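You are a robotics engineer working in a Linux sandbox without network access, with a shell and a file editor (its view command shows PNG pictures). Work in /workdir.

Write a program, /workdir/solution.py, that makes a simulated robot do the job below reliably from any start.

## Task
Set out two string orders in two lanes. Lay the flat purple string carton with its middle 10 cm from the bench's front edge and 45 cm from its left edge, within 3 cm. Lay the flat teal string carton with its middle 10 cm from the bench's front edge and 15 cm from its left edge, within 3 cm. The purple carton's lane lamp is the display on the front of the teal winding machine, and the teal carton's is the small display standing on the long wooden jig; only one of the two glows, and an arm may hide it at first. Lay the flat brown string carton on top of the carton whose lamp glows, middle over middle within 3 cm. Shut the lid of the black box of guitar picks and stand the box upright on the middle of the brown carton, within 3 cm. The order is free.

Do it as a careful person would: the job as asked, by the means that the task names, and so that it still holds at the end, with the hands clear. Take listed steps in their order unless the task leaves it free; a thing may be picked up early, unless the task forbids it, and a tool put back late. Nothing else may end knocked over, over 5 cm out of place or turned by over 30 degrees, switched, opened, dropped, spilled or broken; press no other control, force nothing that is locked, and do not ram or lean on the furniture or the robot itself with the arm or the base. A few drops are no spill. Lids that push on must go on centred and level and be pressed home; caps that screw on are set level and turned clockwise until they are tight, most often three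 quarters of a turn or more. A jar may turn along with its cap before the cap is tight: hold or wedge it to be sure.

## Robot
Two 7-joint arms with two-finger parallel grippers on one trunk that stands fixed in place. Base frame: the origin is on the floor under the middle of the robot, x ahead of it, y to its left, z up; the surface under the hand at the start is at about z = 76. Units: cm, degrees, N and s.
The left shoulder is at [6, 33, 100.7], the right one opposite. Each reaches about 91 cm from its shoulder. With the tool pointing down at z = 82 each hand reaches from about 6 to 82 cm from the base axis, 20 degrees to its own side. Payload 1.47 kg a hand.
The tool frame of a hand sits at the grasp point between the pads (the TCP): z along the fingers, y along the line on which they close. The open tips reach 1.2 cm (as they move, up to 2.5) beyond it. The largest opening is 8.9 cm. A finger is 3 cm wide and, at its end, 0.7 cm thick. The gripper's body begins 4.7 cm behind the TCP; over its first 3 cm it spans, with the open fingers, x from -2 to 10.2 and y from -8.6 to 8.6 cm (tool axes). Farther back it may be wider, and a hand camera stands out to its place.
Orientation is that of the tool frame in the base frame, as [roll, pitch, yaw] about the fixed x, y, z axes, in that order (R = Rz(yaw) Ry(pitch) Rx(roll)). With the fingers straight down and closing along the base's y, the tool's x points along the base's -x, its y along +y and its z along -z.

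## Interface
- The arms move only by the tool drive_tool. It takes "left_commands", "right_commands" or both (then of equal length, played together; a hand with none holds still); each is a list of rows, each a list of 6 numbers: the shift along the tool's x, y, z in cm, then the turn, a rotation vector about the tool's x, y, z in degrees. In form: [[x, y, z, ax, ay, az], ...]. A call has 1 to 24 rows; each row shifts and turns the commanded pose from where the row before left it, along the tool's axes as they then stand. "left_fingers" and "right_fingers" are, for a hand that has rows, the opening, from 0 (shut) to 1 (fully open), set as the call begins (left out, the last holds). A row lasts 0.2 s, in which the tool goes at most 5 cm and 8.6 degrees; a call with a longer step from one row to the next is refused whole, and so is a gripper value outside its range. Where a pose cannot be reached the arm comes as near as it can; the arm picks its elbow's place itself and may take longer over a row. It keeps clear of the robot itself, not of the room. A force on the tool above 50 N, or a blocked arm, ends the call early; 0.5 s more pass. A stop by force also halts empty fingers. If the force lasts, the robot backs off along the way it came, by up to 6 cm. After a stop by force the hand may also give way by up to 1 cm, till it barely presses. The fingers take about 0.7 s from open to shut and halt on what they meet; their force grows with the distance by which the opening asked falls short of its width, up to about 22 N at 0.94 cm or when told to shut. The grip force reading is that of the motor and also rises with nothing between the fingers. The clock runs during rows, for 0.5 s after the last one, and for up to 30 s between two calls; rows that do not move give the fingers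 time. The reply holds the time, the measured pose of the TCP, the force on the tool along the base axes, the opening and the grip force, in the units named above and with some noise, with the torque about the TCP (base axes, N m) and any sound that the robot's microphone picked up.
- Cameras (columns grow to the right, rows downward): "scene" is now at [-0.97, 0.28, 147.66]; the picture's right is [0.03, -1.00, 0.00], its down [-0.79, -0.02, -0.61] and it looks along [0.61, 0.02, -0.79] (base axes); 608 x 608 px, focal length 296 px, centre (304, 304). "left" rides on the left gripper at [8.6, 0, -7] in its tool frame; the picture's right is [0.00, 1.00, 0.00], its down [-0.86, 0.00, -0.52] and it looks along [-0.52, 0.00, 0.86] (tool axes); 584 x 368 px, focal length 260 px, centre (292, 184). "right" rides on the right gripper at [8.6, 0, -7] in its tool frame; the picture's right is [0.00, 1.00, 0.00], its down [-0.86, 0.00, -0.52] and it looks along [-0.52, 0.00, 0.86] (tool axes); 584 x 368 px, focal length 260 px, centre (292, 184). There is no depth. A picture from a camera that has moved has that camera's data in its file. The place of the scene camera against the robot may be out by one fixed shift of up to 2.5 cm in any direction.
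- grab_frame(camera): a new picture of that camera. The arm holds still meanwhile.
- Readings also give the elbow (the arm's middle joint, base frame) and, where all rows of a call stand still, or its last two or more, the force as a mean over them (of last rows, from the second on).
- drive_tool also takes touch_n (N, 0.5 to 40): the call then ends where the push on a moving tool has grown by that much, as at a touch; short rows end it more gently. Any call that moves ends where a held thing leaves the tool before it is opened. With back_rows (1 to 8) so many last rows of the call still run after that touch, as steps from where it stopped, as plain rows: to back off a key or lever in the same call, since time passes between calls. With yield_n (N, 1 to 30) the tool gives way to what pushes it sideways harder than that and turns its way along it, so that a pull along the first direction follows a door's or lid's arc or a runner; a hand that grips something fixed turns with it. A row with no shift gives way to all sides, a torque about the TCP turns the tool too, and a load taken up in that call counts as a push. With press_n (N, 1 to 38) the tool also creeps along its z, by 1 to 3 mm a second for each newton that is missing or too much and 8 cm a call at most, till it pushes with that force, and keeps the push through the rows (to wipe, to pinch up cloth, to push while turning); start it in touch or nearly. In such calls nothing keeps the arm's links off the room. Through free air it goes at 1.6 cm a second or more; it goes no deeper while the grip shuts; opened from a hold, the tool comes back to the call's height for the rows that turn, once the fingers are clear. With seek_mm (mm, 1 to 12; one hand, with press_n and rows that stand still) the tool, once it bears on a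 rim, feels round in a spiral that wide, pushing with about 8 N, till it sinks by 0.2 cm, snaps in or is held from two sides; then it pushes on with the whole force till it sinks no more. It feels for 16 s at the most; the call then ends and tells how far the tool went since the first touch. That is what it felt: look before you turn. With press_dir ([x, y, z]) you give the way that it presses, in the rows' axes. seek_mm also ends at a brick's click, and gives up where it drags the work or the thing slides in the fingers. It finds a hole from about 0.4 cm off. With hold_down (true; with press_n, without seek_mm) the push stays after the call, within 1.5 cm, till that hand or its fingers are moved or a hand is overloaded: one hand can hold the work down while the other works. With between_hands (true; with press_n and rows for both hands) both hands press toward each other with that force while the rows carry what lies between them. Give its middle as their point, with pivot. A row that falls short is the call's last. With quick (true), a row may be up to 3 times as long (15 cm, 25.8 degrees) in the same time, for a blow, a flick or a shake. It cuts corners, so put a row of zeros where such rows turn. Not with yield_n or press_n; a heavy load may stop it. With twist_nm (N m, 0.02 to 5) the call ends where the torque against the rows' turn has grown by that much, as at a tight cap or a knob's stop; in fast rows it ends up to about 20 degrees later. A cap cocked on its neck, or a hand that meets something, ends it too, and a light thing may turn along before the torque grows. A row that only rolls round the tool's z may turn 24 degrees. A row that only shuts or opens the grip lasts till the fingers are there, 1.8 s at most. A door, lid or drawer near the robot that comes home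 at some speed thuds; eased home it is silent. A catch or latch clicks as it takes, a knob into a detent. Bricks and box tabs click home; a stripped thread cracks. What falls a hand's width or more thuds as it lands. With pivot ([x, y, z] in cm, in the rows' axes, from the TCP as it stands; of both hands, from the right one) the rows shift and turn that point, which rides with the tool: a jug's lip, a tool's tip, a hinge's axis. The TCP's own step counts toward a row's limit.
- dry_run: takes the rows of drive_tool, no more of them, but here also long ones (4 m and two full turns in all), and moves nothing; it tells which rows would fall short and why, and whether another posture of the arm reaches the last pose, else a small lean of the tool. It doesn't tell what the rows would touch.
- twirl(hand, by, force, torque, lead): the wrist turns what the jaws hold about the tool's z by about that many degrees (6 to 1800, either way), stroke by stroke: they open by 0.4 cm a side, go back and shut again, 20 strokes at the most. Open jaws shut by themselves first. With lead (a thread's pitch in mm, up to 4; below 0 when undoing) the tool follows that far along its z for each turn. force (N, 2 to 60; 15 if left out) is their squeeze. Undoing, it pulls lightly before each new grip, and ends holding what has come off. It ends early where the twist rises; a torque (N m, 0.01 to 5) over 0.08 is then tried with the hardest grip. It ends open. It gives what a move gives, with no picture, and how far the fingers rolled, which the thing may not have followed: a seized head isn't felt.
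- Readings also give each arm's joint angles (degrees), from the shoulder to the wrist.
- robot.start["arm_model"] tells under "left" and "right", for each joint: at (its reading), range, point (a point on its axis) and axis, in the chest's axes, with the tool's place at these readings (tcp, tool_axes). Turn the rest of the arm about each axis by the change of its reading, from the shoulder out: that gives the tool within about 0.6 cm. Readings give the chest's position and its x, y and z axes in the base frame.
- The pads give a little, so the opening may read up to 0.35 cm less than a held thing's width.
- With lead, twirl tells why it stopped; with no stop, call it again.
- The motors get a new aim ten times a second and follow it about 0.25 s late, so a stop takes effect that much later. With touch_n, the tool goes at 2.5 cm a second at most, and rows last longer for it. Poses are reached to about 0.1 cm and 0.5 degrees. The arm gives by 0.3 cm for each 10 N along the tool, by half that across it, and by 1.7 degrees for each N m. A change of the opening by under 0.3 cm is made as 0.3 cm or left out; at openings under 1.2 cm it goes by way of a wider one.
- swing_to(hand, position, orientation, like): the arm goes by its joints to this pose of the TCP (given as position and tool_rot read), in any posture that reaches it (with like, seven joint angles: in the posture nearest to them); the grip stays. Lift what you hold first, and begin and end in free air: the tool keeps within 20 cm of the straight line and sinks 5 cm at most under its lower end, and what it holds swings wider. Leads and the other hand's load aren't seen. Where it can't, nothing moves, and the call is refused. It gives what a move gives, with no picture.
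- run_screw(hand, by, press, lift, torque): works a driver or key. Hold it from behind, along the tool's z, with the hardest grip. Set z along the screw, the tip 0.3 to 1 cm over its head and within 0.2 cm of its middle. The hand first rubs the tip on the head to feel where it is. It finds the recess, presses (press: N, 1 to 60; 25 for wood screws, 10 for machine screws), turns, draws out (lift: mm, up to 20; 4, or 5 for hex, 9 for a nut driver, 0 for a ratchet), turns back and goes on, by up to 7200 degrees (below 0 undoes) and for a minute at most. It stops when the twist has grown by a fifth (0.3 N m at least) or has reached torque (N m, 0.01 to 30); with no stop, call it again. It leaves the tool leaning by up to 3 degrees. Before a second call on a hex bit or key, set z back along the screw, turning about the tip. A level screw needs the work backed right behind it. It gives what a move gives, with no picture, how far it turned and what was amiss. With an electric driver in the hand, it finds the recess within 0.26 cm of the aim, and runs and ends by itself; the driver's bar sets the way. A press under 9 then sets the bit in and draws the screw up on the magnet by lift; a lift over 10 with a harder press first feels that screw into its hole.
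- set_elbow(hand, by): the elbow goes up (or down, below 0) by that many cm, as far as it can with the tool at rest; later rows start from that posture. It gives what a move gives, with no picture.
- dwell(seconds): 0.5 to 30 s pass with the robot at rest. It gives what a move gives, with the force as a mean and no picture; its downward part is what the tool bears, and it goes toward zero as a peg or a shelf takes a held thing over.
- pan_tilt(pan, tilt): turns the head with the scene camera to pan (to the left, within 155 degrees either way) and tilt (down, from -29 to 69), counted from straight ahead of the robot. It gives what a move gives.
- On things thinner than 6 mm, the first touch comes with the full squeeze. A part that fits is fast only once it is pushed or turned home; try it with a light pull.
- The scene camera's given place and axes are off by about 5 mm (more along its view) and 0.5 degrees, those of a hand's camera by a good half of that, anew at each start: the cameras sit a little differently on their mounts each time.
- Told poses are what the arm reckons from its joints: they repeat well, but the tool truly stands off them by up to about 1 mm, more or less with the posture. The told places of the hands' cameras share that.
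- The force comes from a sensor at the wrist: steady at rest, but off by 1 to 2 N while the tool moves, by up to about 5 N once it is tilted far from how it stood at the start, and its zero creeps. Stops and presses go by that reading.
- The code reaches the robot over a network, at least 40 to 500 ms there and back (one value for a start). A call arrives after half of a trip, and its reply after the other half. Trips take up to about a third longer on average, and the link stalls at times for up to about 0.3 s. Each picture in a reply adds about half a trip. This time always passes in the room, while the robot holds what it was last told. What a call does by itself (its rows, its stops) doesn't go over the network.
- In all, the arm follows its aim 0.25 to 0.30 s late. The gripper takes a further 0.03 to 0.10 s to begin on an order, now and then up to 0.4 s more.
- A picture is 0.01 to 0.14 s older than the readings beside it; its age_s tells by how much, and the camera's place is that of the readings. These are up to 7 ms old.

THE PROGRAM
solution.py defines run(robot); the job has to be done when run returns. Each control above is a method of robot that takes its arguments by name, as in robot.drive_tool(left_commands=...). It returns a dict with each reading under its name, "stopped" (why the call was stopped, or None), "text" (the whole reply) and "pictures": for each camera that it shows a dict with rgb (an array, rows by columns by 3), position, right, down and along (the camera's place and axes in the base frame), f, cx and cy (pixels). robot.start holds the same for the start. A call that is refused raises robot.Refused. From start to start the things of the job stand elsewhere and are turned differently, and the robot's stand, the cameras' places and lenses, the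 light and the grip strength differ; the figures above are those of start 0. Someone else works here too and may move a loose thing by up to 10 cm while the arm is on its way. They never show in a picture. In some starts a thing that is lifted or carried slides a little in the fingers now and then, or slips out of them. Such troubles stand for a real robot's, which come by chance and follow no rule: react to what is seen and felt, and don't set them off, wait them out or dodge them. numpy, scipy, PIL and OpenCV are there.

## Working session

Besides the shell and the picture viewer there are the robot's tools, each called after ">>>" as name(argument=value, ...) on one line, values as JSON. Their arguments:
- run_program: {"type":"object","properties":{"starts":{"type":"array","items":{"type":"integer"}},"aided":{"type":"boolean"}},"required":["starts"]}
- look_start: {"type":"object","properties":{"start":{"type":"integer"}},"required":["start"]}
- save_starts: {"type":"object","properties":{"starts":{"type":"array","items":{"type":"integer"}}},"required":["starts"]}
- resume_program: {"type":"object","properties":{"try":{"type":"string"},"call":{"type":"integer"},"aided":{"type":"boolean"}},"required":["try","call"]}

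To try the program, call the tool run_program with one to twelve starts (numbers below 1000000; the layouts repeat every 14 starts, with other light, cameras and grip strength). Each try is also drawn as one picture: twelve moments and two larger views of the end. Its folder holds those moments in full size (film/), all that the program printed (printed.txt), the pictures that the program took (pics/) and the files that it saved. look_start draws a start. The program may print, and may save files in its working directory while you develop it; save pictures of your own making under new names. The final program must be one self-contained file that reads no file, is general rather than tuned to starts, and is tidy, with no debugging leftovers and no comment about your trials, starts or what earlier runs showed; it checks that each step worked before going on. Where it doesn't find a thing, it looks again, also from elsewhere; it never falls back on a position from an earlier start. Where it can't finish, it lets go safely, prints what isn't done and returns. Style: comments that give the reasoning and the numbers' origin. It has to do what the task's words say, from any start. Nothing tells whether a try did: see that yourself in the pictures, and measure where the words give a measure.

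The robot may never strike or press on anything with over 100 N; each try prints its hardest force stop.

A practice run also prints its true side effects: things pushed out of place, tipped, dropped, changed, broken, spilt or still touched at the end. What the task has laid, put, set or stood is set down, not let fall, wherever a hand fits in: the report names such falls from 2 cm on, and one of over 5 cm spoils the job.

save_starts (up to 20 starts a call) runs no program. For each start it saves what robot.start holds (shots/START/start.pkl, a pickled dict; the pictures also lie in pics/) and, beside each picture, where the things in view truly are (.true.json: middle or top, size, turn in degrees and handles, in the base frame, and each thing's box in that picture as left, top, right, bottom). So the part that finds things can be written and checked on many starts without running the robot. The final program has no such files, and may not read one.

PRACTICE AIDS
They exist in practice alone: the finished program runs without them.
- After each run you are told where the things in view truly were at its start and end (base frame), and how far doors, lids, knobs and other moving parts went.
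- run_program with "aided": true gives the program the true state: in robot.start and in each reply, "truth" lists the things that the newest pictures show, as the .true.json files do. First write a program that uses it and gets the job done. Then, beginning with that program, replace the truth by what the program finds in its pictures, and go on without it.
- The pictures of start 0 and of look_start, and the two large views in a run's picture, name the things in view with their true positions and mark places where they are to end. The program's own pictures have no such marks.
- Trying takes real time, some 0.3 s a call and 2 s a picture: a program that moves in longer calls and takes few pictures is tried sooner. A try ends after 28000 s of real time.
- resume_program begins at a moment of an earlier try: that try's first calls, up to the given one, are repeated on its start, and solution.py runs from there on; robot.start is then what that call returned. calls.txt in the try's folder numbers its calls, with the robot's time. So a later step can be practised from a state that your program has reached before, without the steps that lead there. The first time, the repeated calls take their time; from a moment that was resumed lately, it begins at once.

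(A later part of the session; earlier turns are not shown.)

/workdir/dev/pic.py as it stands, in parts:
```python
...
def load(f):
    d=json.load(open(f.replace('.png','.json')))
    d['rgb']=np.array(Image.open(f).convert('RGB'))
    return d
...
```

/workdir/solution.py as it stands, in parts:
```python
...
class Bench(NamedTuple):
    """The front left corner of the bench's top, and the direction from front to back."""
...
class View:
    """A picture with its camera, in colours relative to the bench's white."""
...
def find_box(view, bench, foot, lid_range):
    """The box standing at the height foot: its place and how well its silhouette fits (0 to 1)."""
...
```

View /workdir/dev/ends58.png

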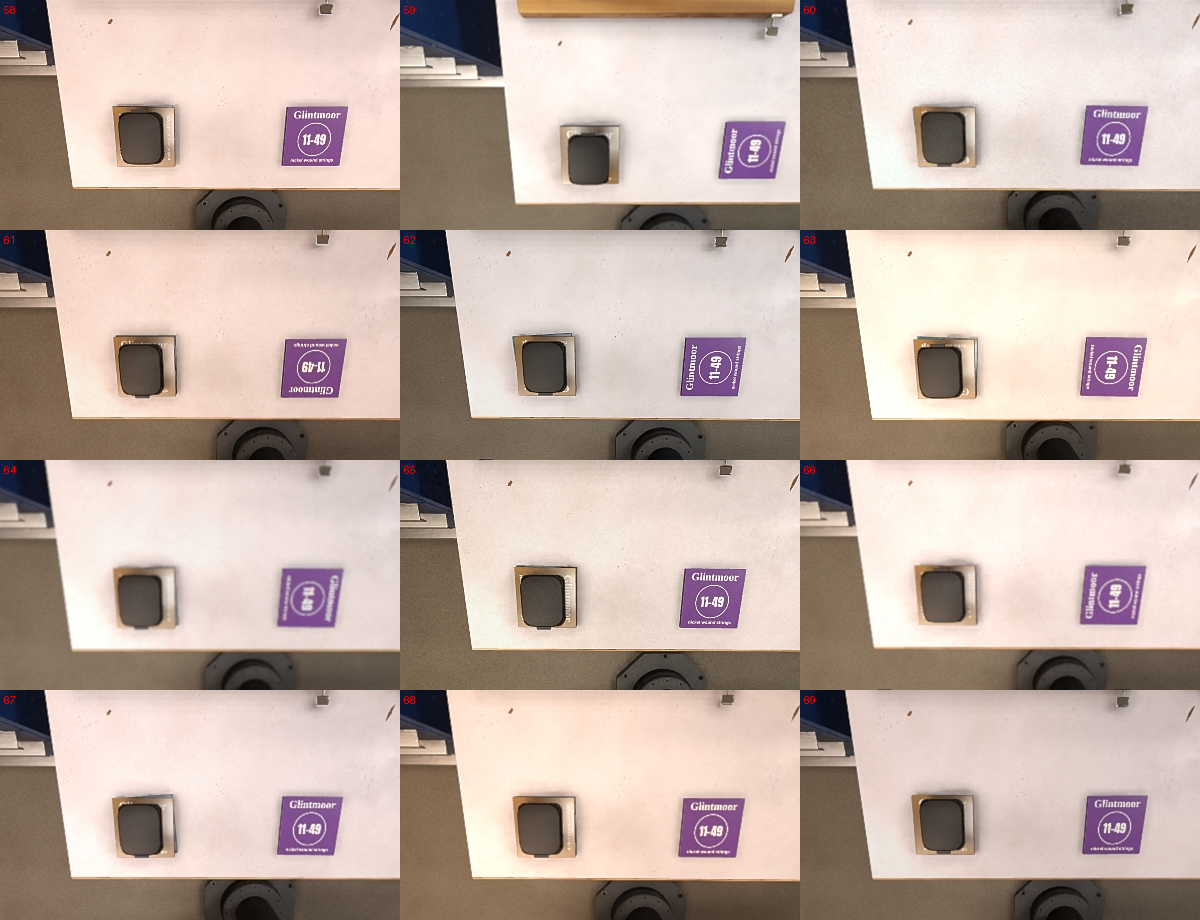

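>>> run_program(starts=[70,71,1003,2504,7777,12345,54321,99999,123456,424242,765432,987654])

```text
start 70: the program ran to its end; ended at 240 s after 119 calls; force stops 0; side effects: none; picture: runs/027_start70/film.png
truly, at the start (base frame, cm): string pack middle [62.0, 24.0, 76.4], turned -90.0 degrees; workbench top [79.6, -12.5, 76.0], turned -90.0 degrees; string pack middle [58.0, 8.7, 76.4], turned -95.0 degrees; string pack middle [49.6, -6.9, 76.4], turned -12.0 degrees; pick box lid middle [50.3, -39.3, 82.9], turned to 100.1 degrees (shut 0.0, open 110.0); pick box middle [55.6, -38.7, 77.3], turned 96.0 degrees; guitar pick middle [53.9, -37.6, 76.5], turned -162.0 degrees; guitar pick middle [57.3, -39.8, 76.5], turned 128.0 degrees; felt dauber middle [72.5, -37.5, 78.0], turned -38.0 degrees; wax tin middle [75.0, -27.0, 77.0], turned -90.0 degrees; sanding stick middle [74.2, -17.2, 76.6], turned -12.0 degrees; polishing pad middle [76.5, -48.5, 77.3]; jig tuning key middle [70.8, 6.2, 77.5], turned to 0.0 degrees (shut 0.0, open 360.0); sanding block middle [75.5, -8.0, 77.4], turned -127.0 degrees; jack nut middle [72.5, -59.5, 78.0], turned -118.0 degrees; fretboard sample middle [83.0, -18.0, 77.0], turned -90.0 degrees
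truly, at the end (base frame, cm): string pack middle [50.9, 35.0, 76.4], turned -87.0 degrees; workbench top [79.6, -12.5, 76.0], turned -90.0 degrees; string pack middle [51.0, 34.7, 77.2], turned -91.0 degrees; string pack middle [51.1, 4.8, 76.4], turned 0.0 degrees; pick box lid middle [50.9, 34.4, 80.7], turned to -0.0 degrees (shut 0.0, open 110.0); pick box middle [50.9, 34.4, 78.9], turned 91.0 degrees
truly, parts that move: pick box lid turns from 0 (shut) to 110 (open) degrees: 100.1 at the start, -0 to 100.1 on the way, -0 at the end; jig tuning key turns from 0 (shut) to 360 (open) degrees: 0 at the start, 0 to 0 on the way, 0 at the end; speed dial turns from 0 (shut) to 120 (open) degrees: 0 at the start, 0 to 0 on the way, 0 at the end; polishing wheel turns from 0 (shut) to 360 (open) degrees: 0 at the start, 0 to 0 on the way, 0 at the end; winder faceplate turns from 0 (shut) to 360 (open) degrees: 0 at the start, 0 to 0 on the way, 0 at the end
The job is done.

start 71: the program ran to its end; ended at 263 s after 131 calls; force stops 0; side effects: none; picture: runs/027_start71/film.png
truly, at the start (base frame, cm): string pack middle [59.1, 19.6, 76.4], turned -85.0 degrees; workbench top [84.6, -12.5, 76.0], turned -90.0 degrees; string pack middle [67.0, 7.0, 76.4], turned -90.0 degrees; string pack middle [65.2, -11.8, 76.4], turned 84.0 degrees; pick box lid middle [65.4, -30.7, 82.9], turned to 100.1 degrees (shut 0.0, open 110.0); pick box middle [63.7, -35.8, 77.3], turned -19.0 degrees; guitar pick middle [62.0, -36.9, 76.5], turned 13.0 degrees; guitar pick middle [65.4, -34.7, 76.5], turned 83.0 degrees; felt dauber middle [77.5, -37.5, 78.0], turned -38.0 degrees; jig tuning key middle [75.8, 6.2, 77.5], turned to 0.0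 degrees (shut 0.0, open 360.0); wax tin middle [80.0, -27.0, 77.0], turned -90.0 degrees; polishing pad middle [81.5, -48.5, 77.3]
truly, at the end (base frame, cm): string pack middle [55.8, 35.9, 76.4], turned -90.0 degrees; workbench top [84.6, -12.5, 76.0], turned -90.0 degrees; string pack middle [55.8, 35.6, 77.2], turned -90.0 degrees; string pack middle [56.9, 6.1, 76.4], turned 89.0 degrees; pick box lid middle [55.7, 35.8, 80.7], turned to -0.0 degrees (shut 0.0, open 110.0); pick box middle [55.8, 35.8, 78.9], turned -90.0 degrees
truly, parts that move: pick box lid turns from 0 (shut) to 110 (open) degrees: 100.1 at the start, -0 to 100.1 on the way, -0 at the end; jig tuning key turns from 0 (shut) to 360 (open) degrees: 0 at the start, 0 to 0 on the way, 0 at the end; speed dial turns from 0 (shut) to 120 (open) degrees: 0 at the start, 0 to 0 on the way, 0 at the end; winder faceplate turns from 0 (shut) to 360 (open) degrees: 0 at the start, 0 to 0 on the way, 0 at the end
The job is done.

start 1003: the program ran to its end; ended at 289 s after 143 calls; force stops 0; side effects: none; picture: runs/027_start1003/film.png
truly, at the start (base frame, cm): string pack middle [67.0, 29.0, 76.4], turned -90.0 degrees; workbench top [84.6, -7.5, 76.0], turned -90.0 degrees; string pack middle [66.9, 13.8, 76.4], turned 177.0 degrees; string pack middle [62.9, -5.9, 76.4], turned -97.0 degrees; pick box lid middle [57.8, -17.3, 82.9], turned to 100.1 degrees (shut 0.0, open 110.0); pick box middle [52.7, -19.0, 77.3], turned -72.0 degrees; guitar pick middle [50.7, -18.3, 76.5], turned -40.0 degrees; guitar pick middle [54.5, -19.7, 76.5], turned 30.0 degrees
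truly, at the end (base frame, cm): string pack middle [56.1, 40.8, 76.4], turned -89.0 degrees; workbench top [84.6, -7.5, 76.0], turned -90.0 degrees; string pack middle [55.9, 40.5, 77.2], turned -180.0 degrees; string pack middle [56.4, 9.7, 76.4], turned -91.0 degrees; pick box lid middle [56.4, 40.3, 80.7], turned to -0.0 degrees (shut 0.0, open 110.0); pick box middle [56.4, 40.3, 78.9], turned -90.0 degrees
truly, parts that move: pick box lid turns from 0 (shut) to 110 (open) degrees: 100.1 at the start, -0 to 100.1 on the way, -0 at the end; jig tuning key turns from 0 (shut) to 360 (open) degrees: 0 at the start, 0 to 0 on the way, 0 at the end; polisher switch turns from -11 (shut) to 11 (open) degrees: -11 at the start, -11 to -11 on the way, -11 at the end; winder faceplate turns from 0 (shut) to 360 (open) degrees: 0 at the start, 0 to 0 on the way, 0 at the end; polishing wheel turns from 0 (shut) to 360 (open) degrees: 0 at the start, 0 to 0 on the way, 0 at the end
The job is done.

start 2504: the program ran to its end; ended at 255 s after 127 calls; force stops 0; side effects: none; picture: runs/027_start2504/film.png
truly, at the start (base frame, cm): string pack middle [56.8, 20.3, 76.4], turned 93.0 degrees; workbench top [79.6, -17.5, 76.0], turned -90.0 degrees; string pack middle [59.1, -2.4, 76.4], turned 1.0 degrees; string pack middle [62.0, -15.0, 76.4], turned -90.0 degrees; pick box lid middle [50.6, -26.6, 82.9], turned to 100.1 degrees (shut 0.0, open 110.0); pick box middle [47.3, -22.4, 77.3], turned -142.0 degrees; guitar pick middle [47.3, -24.4, 76.5], turned -40.0 degrees; guitar pick middle [47.3, -20.3, 76.5], turned -110.0 degrees; jig tuning key middle [70.8, 1.2, 77.5], turned to 0.0 degrees (shut 0.0, open 360.0); string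 jig middle [75.8, 20.0, 79.3], turned -90.0 degrees; sanding block middle [75.5, -13.0, 77.4], turned -127.0 degrees
truly, at the end (base frame, cm): string pack middle [51.3, 29.7, 76.4], turned 92.0 degrees; workbench top [79.6, -17.5, 76.0], turned -90.0 degrees; string pack middle [51.2, 29.7, 77.2], turned 0.0 degrees; string pack middle [50.9, -0.1, 76.4], turned -90.0 degrees; pick box lid middle [51.2, 29.7, 80.7], turned to -0.0 degrees (shut 0.0, open 110.0); pick box middle [51.3, 29.7, 78.9], turned -89.0 degrees
truly, parts that move: pick box lid turns from 0 (shut) to 110 (open) degrees: 100.1 at the start, -0 to 100.1 on the way, -0 at the end; jig tuning key turns from 0 (shut) to 360 (open) degrees: 0 at the start, 0 to 0 on the way, 0 at the end; polisher switch turns from -11 (shut) to 11 (open) degrees: -11 at the start, -11 to -11 on the way, -11 at the end; winder faceplate turns from 0 (shut) to 360 (open) degrees: 0 at the start, 0 to 0 on the way, 0 at the end
Looking again: the teal carton has moved away from the fingers
The job is done.

start 7777: the program ran to its end; ended at 276 s after 128 calls; force stops 0; side effects: none; picture: runs/027_start7777/film.png
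truly, at the start (base frame, cm): string pack middle [59.8, 25.4, 76.4], turned 177.0 degrees; workbench top [74.6, -12.5, 76.0], turned -90.0 degrees; string pack middle [43.7, 9.7, 76.4], turned 92.0 degrees; string pack middle [45.4, -10.2, 76.4], turned 179.0 degrees; pick box lid middle [46.6, -38.7, 82.9], turned to 100.1 degrees (shut 0.0, open 110.0); pick box middle [48.2, -43.8, 77.3], turned 17.0 degrees; guitar pick middle [48.9, -42.0, 76.5], turned 119.0 degrees; guitar pick middle [47.5, -45.7, 76.5], turned 49.0 degrees; jig tuning key middle [65.8, 6.2, 77.5], turned to 0.0 degrees (shut 0.0, open 360.0); felt dauber middle [67.5, -37.5, 78.0], turned -38.0 degrees; sanding block middle [70.5, -8.0, 77.4], turned -127.0 degrees; wax tin middle [70.0, -27.0, 77.0], turned -90.0 degrees; sanding stick middle [69.2, -17.2, 76.6], turned -12.0 degrees; string jig middle [70.8, 25.0, 79.3], turned -90.0 degrees; polishing pad middle [71.5, -48.5, 77.3]; pickup bobbin middle [80.5, 6.0, 76.8], turned -68.0 degrees
truly, at the end (base frame, cm): string pack middle [45.9, 35.1, 76.4], turned 179.0 degrees; workbench top [74.6, -12.5, 76.0], turned -90.0 degrees; string pack middle [45.8, 35.2, 77.2], turned 91.0 degrees; string pack middle [46.4, 5.5, 76.4], turned 180.0 degrees; pick box lid middle [45.9, 35.2, 80.7], turned to -0.0 degrees (shut 0.0, open 110.0); pick box middle [45.8, 35.2, 78.9], turned 90.0 degrees
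truly, parts that move: pick box lid turns from 0 (shut) to 110 (open) degrees: 100.1 at the start, -0 to 100.1 on the way, -0 at the end; jig tuning key turns from 0 (shut) to 360 (open) degrees: 0 at the start, 0 to 0 on the way, 0 at the end; speed dial turns from 0 (shut) to 120 (open) degrees: 0 at the start, 0 to 0 on the way, 0 at the end; polishing wheel turns from 0 (shut) to 360 (open) degrees: 0 at the start, 0 to 0 on the way, 0 at the end; winder faceplate turns from 0 (shut) to 360 (open) degrees: 0 at the start, 0 to 0 on the way, 0 at the end
Looking again: the purple carton has moved away from the fingers
The job is done.

start 12345: the program ran to its end; ended at 263 s after 123 calls; force stops 0; side effects: none; picture: runs/027_start12345/film.png
truly, at the start (base frame, cm): string pack middle [57.0, 24.0, 76.4], turned -90.0 degrees; workbench top [74.6, -12.5, 76.0], turned -90.0 degrees; string pack middle [59.2, 2.4, 76.4], turned -94.0 degrees; string pack middle [42.6, -10.3, 76.4], turned -104.0 degrees; pick box lid middle [62.5, -34.8, 82.9], turned to 100.1 degrees (shut 0.0, open 110.0); pick box middle [57.2, -34.5, 77.3], turned -93.0 degrees; guitar pick middle [55.6, -33.2, 76.5], turned -61.0 degrees; guitar pick middle [58.7, -35.8, 76.5], turned 9.0 degrees; jig tuning key middle [65.8, 6.2, 77.5], turned to 0.0 degrees (shut 0.0, open 360.0); felt dauber middle [67.5, -37.5, 78.0], turned -38.0 degrees; wax tin middle [70.0, -27.0, 77.0], turned -90.0 degrees; sanding stick middle [69.2, -17.2, 76.6], turned -12.0 degrees
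truly, at the end (base frame, cm): string pack middle [46.0, 35.4, 76.4], turned -86.0 degrees; workbench top [74.6, -12.5, 76.0], turned -90.0 degrees; string pack middle [46.1, 35.0, 77.2], turned -90.0 degrees; string pack middle [46.3, 5.2, 76.4], turned -90.0 degrees; pick box lid middle [46.4, 34.6, 80.7], turned to -0.0 degrees (shut 0.0, open 110.0); pick box middle [46.5, 34.6, 78.9], turned -89.0 degrees
truly, parts that move: pick box lid turns from 0 (shut) to 110 (open) degrees: 100.1 at the start, -0 to 100.1 on the way, -0 at the end; jig tuning key turns from 0 (shut) to 360 (open) degrees: 0 at the start, 0 to 0 on the way, 0 at the end; polisher switch turns from -11 (shut) to 11 (open) degrees: -11 at the start, -11 to -11 on the way, -11 at the end; speed dial turns from 0 (shut) to 120 (open) degrees: 0 at the start, 0 to 0 on the way, 0 at the end; polishing wheel turns from 0 (shut) to 360 (open) degrees: 0 at the start, 0 to 0 on the way, 0 at the end; winder faceplate turns from 0 (shut) to 360 (open) degrees: 0 at the start, 0 to 0 on the way, 0 at the end
The job is done.

start 54321: the program ran to its end; ended at 273 s after 129 calls; force stops 0; side effects: none; picture: runs/027_start54321/film.png
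truly, at the start (base frame, cm): string pack middle [59.1, 19.6, 76.4], turned -85.0 degrees; workbench top [84.6, -12.5, 76.0], turned -90.0 degrees; string pack middle [67.0, 7.0, 76.4], turned -90.0 degrees; string pack middle [65.2, -11.8, 76.4], turned 84.0 degrees; pick box lid middle [65.4, -30.7, 82.9], turned to 100.1 degrees (shut 0.0, open 110.0); pick box middle [63.7, -35.8, 77.3], turned -19.0 degrees; jig tuning key middle [75.8, 6.2, 77.5], turned to 0.0 degrees (shut 0.0, open 360.0); guitar pick middle [62.0, -37.0, 76.5], turned 13.0 degrees; sanding block middle [80.5, -8.0, 77.4], turned -127.0 degrees; string jig middle [80.8, 25.0, 79.3], turned -90.0 degrees; guitar pick middle [65.3, -34.8, 76.5], turned 83.0 degrees
truly, at the end (base frame, cm): string pack middle [56.3, 34.6, 76.4], turned -90.0 degrees; workbench top [84.6, -12.5, 76.0], turned -90.0 degrees; string pack middle [56.2, 34.7, 77.2], turned -90.0 degrees; string pack middle [56.6, 4.5, 76.4], turned 90.0 degrees; pick box lid middle [56.2, 34.7, 80.7], turned to -0.0 degrees (shut 0.0, open 110.0); pick box middle [56.2, 34.7, 78.9], turned -90.0 degrees
truly, parts that move: pick box lid turns from 0 (shut) to 110 (open) degrees: 100.1 at the start, -0 to 100.1 on the way, -0 at the end; jig tuning key turns from 0 (shut) to 360 (open) degrees: 0 at the start, 0 to 0 on the way, 0 at the end; polisher switch turns from -11 (shut) to 11 (open) degrees: -11 at the start, -11 to -11 on the way, -11 at the end; speed dial turns from 0 (shut) to 120 (open) degrees: 0 at the start, 0 to 0 on the way, 0 at the end; winder faceplate turns from 0 (shut) to 360 (open) degrees: 0 at the start, 0 to 0 on the way, 0 at the end
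The job is done.

start 99999: the program ran to its end; ended at 257 s after 123 calls; force stops 0; side effects: none; picture: runs/027_start99999/film.png
truly, at the start (base frame, cm): string pack middle [57.0, 24.0, 76.4], turned -90.0 degrees; workbench top [74.6, -12.5, 76.0], turned -90.0 degrees; string pack middle [59.2, 2.4, 76.4], turned -94.0 degrees; string pack middle [42.6, -10.3, 76.4], turned -104.0 degrees; pick box lid middle [62.5, -34.8, 82.9], turned to 100.1 degrees (shut 0.0, open 110.0); pick box middle [57.2, -34.5, 77.3], turned -93.0 degrees; jig tuning key middle [65.8, 6.2, 77.5], turned to 0.0 degrees (shut 0.0, open 360.0); guitar pick middle [55.6, -33.2, 76.5], turned -61.0 degrees; string jig middle [70.8, 25.0, 79.3], turned -90.0 degrees; sanding block middle [70.5, -8.0, 77.4], turned -127.0 degrees; guitar pick middle [58.7, -35.8, 76.5], turned 9.0 degrees; pickup bobbin middle [80.5, 6.0, 76.8], turned -68.0 degrees; sanding stick middle [69.2, -17.2, 76.6], turned -12.0 degrees; pickup bobbin middle [81.7, -4.0, 76.8], turned -126.0 degrees; wax tin middle [70.0, -27.0, 77.0], turned -90.0 degrees; speed dial middle [86.7, 2.2, 79.3], turned to 0.0 degrees (shut 0.0, open 120.0)
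truly, at the end (base frame, cm): string pack middle [46.3, 35.6, 76.4], turned -86.0 degrees; workbench top [74.6, -12.5, 76.0], turned -90.0 degrees; string pack middle [46.1, 35.2, 77.2], turned -90.0 degrees; string pack middle [46.5, 5.0, 76.4], turned -90.0 degrees; pick box lid middle [46.3, 35.1, 80.7], turned to -0.0 degrees (shut 0.0, open 110.0); pick box middle [46.4, 35.1, 78.9], turned -89.0 degrees
truly, parts that move: pick box lid turns from 0 (shut) to 110 (open) degrees: 100.1 at the start, -0 to 100.1 on the way, -0 at the end; jig tuning key turns from 0 (shut) to 360 (open) degrees: 0 at the start, 0 to 0 on the way, 0 at the end; speed dial turns from 0 (shut) to 120 (open) degrees: 0 at the start, 0 to 0 on the way, 0 at the end; polisher switch turns from -11 (shut) to 11 (open) degrees: -11 at the start, -11 to -11 on the way, -11 at the end; polishing wheel turns from 0 (shut) to 360 (open) degrees: 0 at the start, 0 to 0 on the way, 0 at the end; winder faceplate turns from 0 (shut) to 360 (open) degrees: 0 at the start, 0 to 0 on the way, 0 at the end
The job is done.

start 123456: the program ran to its end; ended at 261 s after 121 calls; force stops 0; side effects: none; picture: runs/027_start123456/film.png
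truly, at the start (base frame, cm): string pack middle [57.0, 24.0, 76.4], turned -90.0 degrees; workbench top [74.6, -12.5, 76.0], turned -90.0 degrees; string pack middle [55.9, 8.0, 76.4], turned 89.0 degrees; string pack middle [57.0, -10.0, 76.4], turned -90.0 degrees; pick box lid middle [49.8, -44.2, 82.9], turned to 100.1 degrees (shut 0.0, open 110.0); pick box middle [45.4, -41.1, 77.3], turned -126.0 degrees; guitar pick middle [44.8, -39.1, 76.5], turned -94.0 degrees; guitar pick middle [45.9, -43.0, 76.5], turned -24.0 degrees; jig tuning key middle [65.8, 6.2, 77.5], turned to 0.0 degrees (shut 0.0, open 360.0); felt dauber middle [67.5, -37.5, 78.0], turned -38.0 degrees; wax tin middle [70.0, -27.0, 77.0], turned -90.0 degrees; sanding block middle [70.5, -8.0, 77.4], turned -127.0 degrees; sanding stick middle [69.2, -17.2, 76.6], turned -12.0 degrees
truly, at the end (base frame, cm): string pack middle [46.0, 35.4, 76.4], turned -89.0 degrees; workbench top [74.6, -12.5, 76.0], turned -90.0 degrees; string pack middle [46.0, 35.2, 77.2], turned 90.0 degrees; string pack middle [46.4, 5.1, 76.4], turned -90.0 degrees; pick box lid middle [46.3, 35.0, 80.7], turned to -0.0 degrees (shut 0.0, open 110.0); pick box middle [46.4, 35.0, 78.9], turned -90.0 degrees
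truly, parts that move: pick box lid turns from 0 (shut) to 110 (open) degrees: 100.1 at the start, -0 to 100.1 on the way, -0 at the end; jig tuning key turns from 0 (shut) to 360 (open) degrees: 0 at the start, 0 to 0 on the way, 0 at the end; polisher switch turns from -11 (shut) to 11 (open) degrees: -11 at the start, -11 to -11 on the way, -11 at the end; speed dial turns from 0 (shut) to 120 (open) degrees: 0 at the start, 0 to 0 on the way, 0 at the end; polishing wheel turns from 0 (shut) to 360 (open) degrees: 0 at the start, 0 to 0 on the way, 0 at the end
The job is done.

start 424242: the program ran to its end; ended at 285 s after 128 calls; force stops 0; side effects: none; picture: runs/027_start424242/film.png
truly, at the start (base frame, cm): string pack middle [62.0, 24.0, 76.4], turned -90.0 degrees; workbench top [79.6, -12.5, 76.0], turned -90.0 degrees; string pack middle [58.0, 8.7, 76.4], turned -95.0 degrees; string pack middle [49.6, -6.9, 76.4], turned -12.0 degrees; pick box lid middle [50.3, -39.3, 82.9], turned to 100.1 degrees (shut 0.0, open 110.0); pick box middle [55.6, -38.7, 77.3], turned 96.0 degrees; guitar pick middle [53.9, -37.6, 76.5], turned -162.0 degrees; guitar pick middle [57.3, -39.8, 76.5], turned 128.0 degrees; jig tuning key middle [70.8, 6.2, 77.5], turned to 0.0 degrees (shut 0.0, open 360.0); felt dauber middle [72.5, -37.5, 78.0], turned -38.0 degrees; string jig middle [75.8, 25.0, 79.3], turned -90.0 degrees
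truly, at the end (base frame, cm): string pack middle [51.5, 34.9, 76.4], turned -84.0 degrees; workbench top [79.6, -12.5, 76.0], turned -90.0 degrees; string pack middle [51.3, 34.9, 77.2], turned -89.0 degrees; string pack middle [50.8, 4.9, 76.4], turned 0.0 degrees; pick box lid middle [51.3, 34.9, 80.7], turned to -0.0 degrees (shut 0.0, open 110.0); pick box middle [51.2, 34.9, 78.9], turned 90.0 degrees
truly, parts that move: pick box lid turns from 0 (shut) to 110 (open) degrees: 100.1 at the start, -0 to 100.1 on the way, -0 at the end; jig tuning key turns from 0 (shut) to 360 (open) degrees: 0 at the start, 0 to 0 on the way, 0 at the end; polisher switch turns from -11 (shut) to 11 (open) degrees: -11 at the start, -11 to -11 on the way, -11 at the end; polishing wheel turns from 0 (shut) to 360 (open) degrees: 0 at the start, 0 to 0 on the way, 0 at the end; winder faceplate turns from 0 (shut) to 360 (open) degrees: 0 at the start, 0 to 0 on the way, 0 at the end
Looking again: the purple carton has moved away from the fingers
The job is done.

start 765432: the program ran to its end; ended at 284 s after 130 calls; force stops 0; side effects: none; picture: runs/027_start765432/film.png
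truly, at the start (base frame, cm): string pack middle [48.2, 27.4, 76.4], turned 90.0 degrees; workbench top [79.6, -7.5, 76.0], turned -90.0 degrees; string pack middle [51.4, 7.7, 76.4], turned -2.0 degrees; string pack middle [54.2, -5.5, 76.4], turned -12.0 degrees; pick box lid middle [48.1, -37.5, 82.9], turned to 100.1 degrees (shut 0.0, open 110.0); pick box middle [53.5, -37.7, 77.3], turned 88.0 degrees; guitar pick middle [52.0, -36.4, 76.5], turned -170.0 degrees; guitar pick middle [55.1, -39.0, 76.5], turned 120.0 degrees; felt dauber middle [72.5, -32.5, 78.0], turned -38.0 degrees; jig tuning key middle [70.8, 11.2, 77.5], turned to 0.0 degrees (shut 0.0, open 360.0); wax tin middle [75.0, -22.0, 77.0], turned -90.0 degrees; polishing pad middle [76.5, -43.5, 77.3]; sanding stick middle [74.2, -12.2, 76.6], turned -12.0 degrees; jack test block middle [72.5, -54.5, 77.1], turned -118.0 degrees; sanding block middle [75.5, -3.0, 77.4], turned -127.0 degrees; guitar pickup middle [84.5, -36.5, 76.9], turned -121.0 degrees
truly, at the end (base frame, cm): string pack middle [51.6, 39.9, 76.4], turned 90.0 degrees; workbench top [79.6, -7.5, 76.0], turned -90.0 degrees; string pack middle [51.2, 40.2, 77.2], turned 0.0 degrees; string pack middle [50.7, 10.1, 76.4], turned 0.0 degrees; pick box lid middle [50.7, 40.4, 80.7], turned to -0.0 degrees (shut 0.0, open 110.0); pick box middle [50.6, 40.4, 78.9], turned 90.0 degrees
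truly, parts that move: pick box lid turns from 0 (shut) to 110 (open) degrees: 100.1 at the start, -0 to 100.1 on the way, -0 at the end; jig tuning key turns from 0 (shut) to 360 (open) degrees: 0 at the start, 0 to 0 on the way, 0 at the end; speed dial turns from 0 (shut) to 120 (open) degrees: 0 at the start, 0 to 0 on the way, 0 at the end; winder faceplate turns from 0 (shut) to 360 (open) degrees: 0 at the start, 0 to 0 on the way, 0 at the end
The job is done.

start 987654: the program ran to its end; ended at 244 s after 116 calls; force stops 0; side effects: none; picture: runs/027_start987654/film.png
truly, at the start (base frame, cm): string pack middle [48.2, 27.4, 76.4], turned 90.0 degrees; workbench top [79.6, -7.5, 76.0], turned -90.0 degrees; string pack middle [51.4, 7.7, 76.4], turned -2.0 degrees; string pack middle [54.2, -5.5, 76.4], turned -12.0 degrees; pick box lid middle [48.1, -37.5, 82.9], turned to 100.1 degrees (shut 0.0, open 110.0); pick box middle [53.5, -37.7, 77.3], turned 88.0 degrees; guitar pick middle [52.0, -36.4, 76.5], turned -170.0 degrees; guitar pick middle [55.1, -39.0, 76.5], turned 120.0 degrees; jig tuning key middle [70.8, 11.2, 77.5], turned to 0.0 degrees (shut 0.0, open 360.0); felt dauber middle [72.5, -32.5, 78.0], turned -38.0 degrees; wax tin middle [75.0, -22.0, 77.0], turned -90.0 degrees; sanding block middle [75.5, -3.0, 77.4], turned -127.0 degrees; string jig middle [75.8, 30.0, 79.3], turned -90.0 degrees
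truly, at the end (base frame, cm): string pack middle [51.4, 40.0, 76.4], turned 93.0 degrees; workbench top [79.6, -7.5, 76.0], turned -90.0 degrees; string pack middle [51.1, 39.9, 77.2], turned -1.0 degrees; string pack middle [51.0, 10.4, 76.4], turned 0.0 degrees; pick box lid middle [51.1, 39.8, 80.7], turned to -0.0 degrees (shut 0.0, open 110.0); pick box middle [51.0, 39.8, 78.9], turned 90.0 degrees
truly, parts that move: pick box lid turns from 0 (shut) to 110 (open) degrees: 100.1 at the start, -0 to 100.1 on the way, -0 at the end; jig tuning key turns from 0 (shut) to 360 (open) degrees: 0 at the start, 0 to 0 on the way, 0 at the end; polisher switch turns from -11 (shut) to 11 (open) degrees: -11 at the start, -11 to -11 on the way, -11 at the end; speed dial turns from 0 (shut) to 120 (open) degrees: 0 at the start, 0 to 0 on the way, 0 at the end
Looking again: the brown carton has moved away from the fingers
The job is done.
```

```bash
cd /workdir; python3 - <<'E' 2>&1 | cut -c1-200
import glob,json,numpy as np
from PIL import Image
import importlib.util
sp=importlib.util.spec_from_file_location('s','solution.py'); s=importlib.util.module_from_spec(sp); sp.loader.exec_module(s)
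d='runs/026_start59/pics'
bench=s.Bench(np.array([46.2,50.0]),0.0,76.0)
for f in sorted(glob.glob(d+'/*_right.png'))[1:14]:
    j=json.load(open(f[:-4]+'.json')); j['rgb']=np.array(Image.open(f).convert('RGB'))
    v=s.View(j,76.0)
    n=int(f.split('/')[-1][:3])
    p,sc=s.find_box(v,bench,76.0,s.LID_OPEN if n<30 else s.LID_SHUT)
    print(n,np.round(v.eye),None if p is None else np.round(p,1),round(sc,2))
E
```

```text
19 [ 61. -24. 124.] [ 50.1 -40.3  26.   90. ] 0.8
22 [ 50. -41. 108.] [ 51.5 -40.7 115.9  99.2] 0.97
24 [ 52. -41. 108.] [ 51.5 -40.7 115.7  98.7] 0.97
40 [ 64. -16. 124.] [ 51.4 -41.1 115.1   0. ] 0.92
56 [ 64. -16. 124.] [ 51.4 -41.1 116.9   0. ] 0.92
71 [ 64. -16. 124.] [ 51.4 -41.1 116.    0. ] 0.92
101 [ 64. -16. 124.] [ 51.4 -41.1 115.8   0. ] 0.92
104 [ 70.  -9. 108.] None 0.0
107 [76. -6. 90.] None 0.0
116 [ 64. -16. 124.] [ 51.4 -41.2 116.1   0. ] 0.91
130 [ 64. -16. 124.] [ 51.4 -41.1 115.6   0. ] 0.92
132 [ 51. -41. 108.] [ 51.6 -40.8 114.9   0. ] 0.95
145 [ 64. -16. 124.] [ 53.  -12.5  -1.7   0. ] 0.9
```

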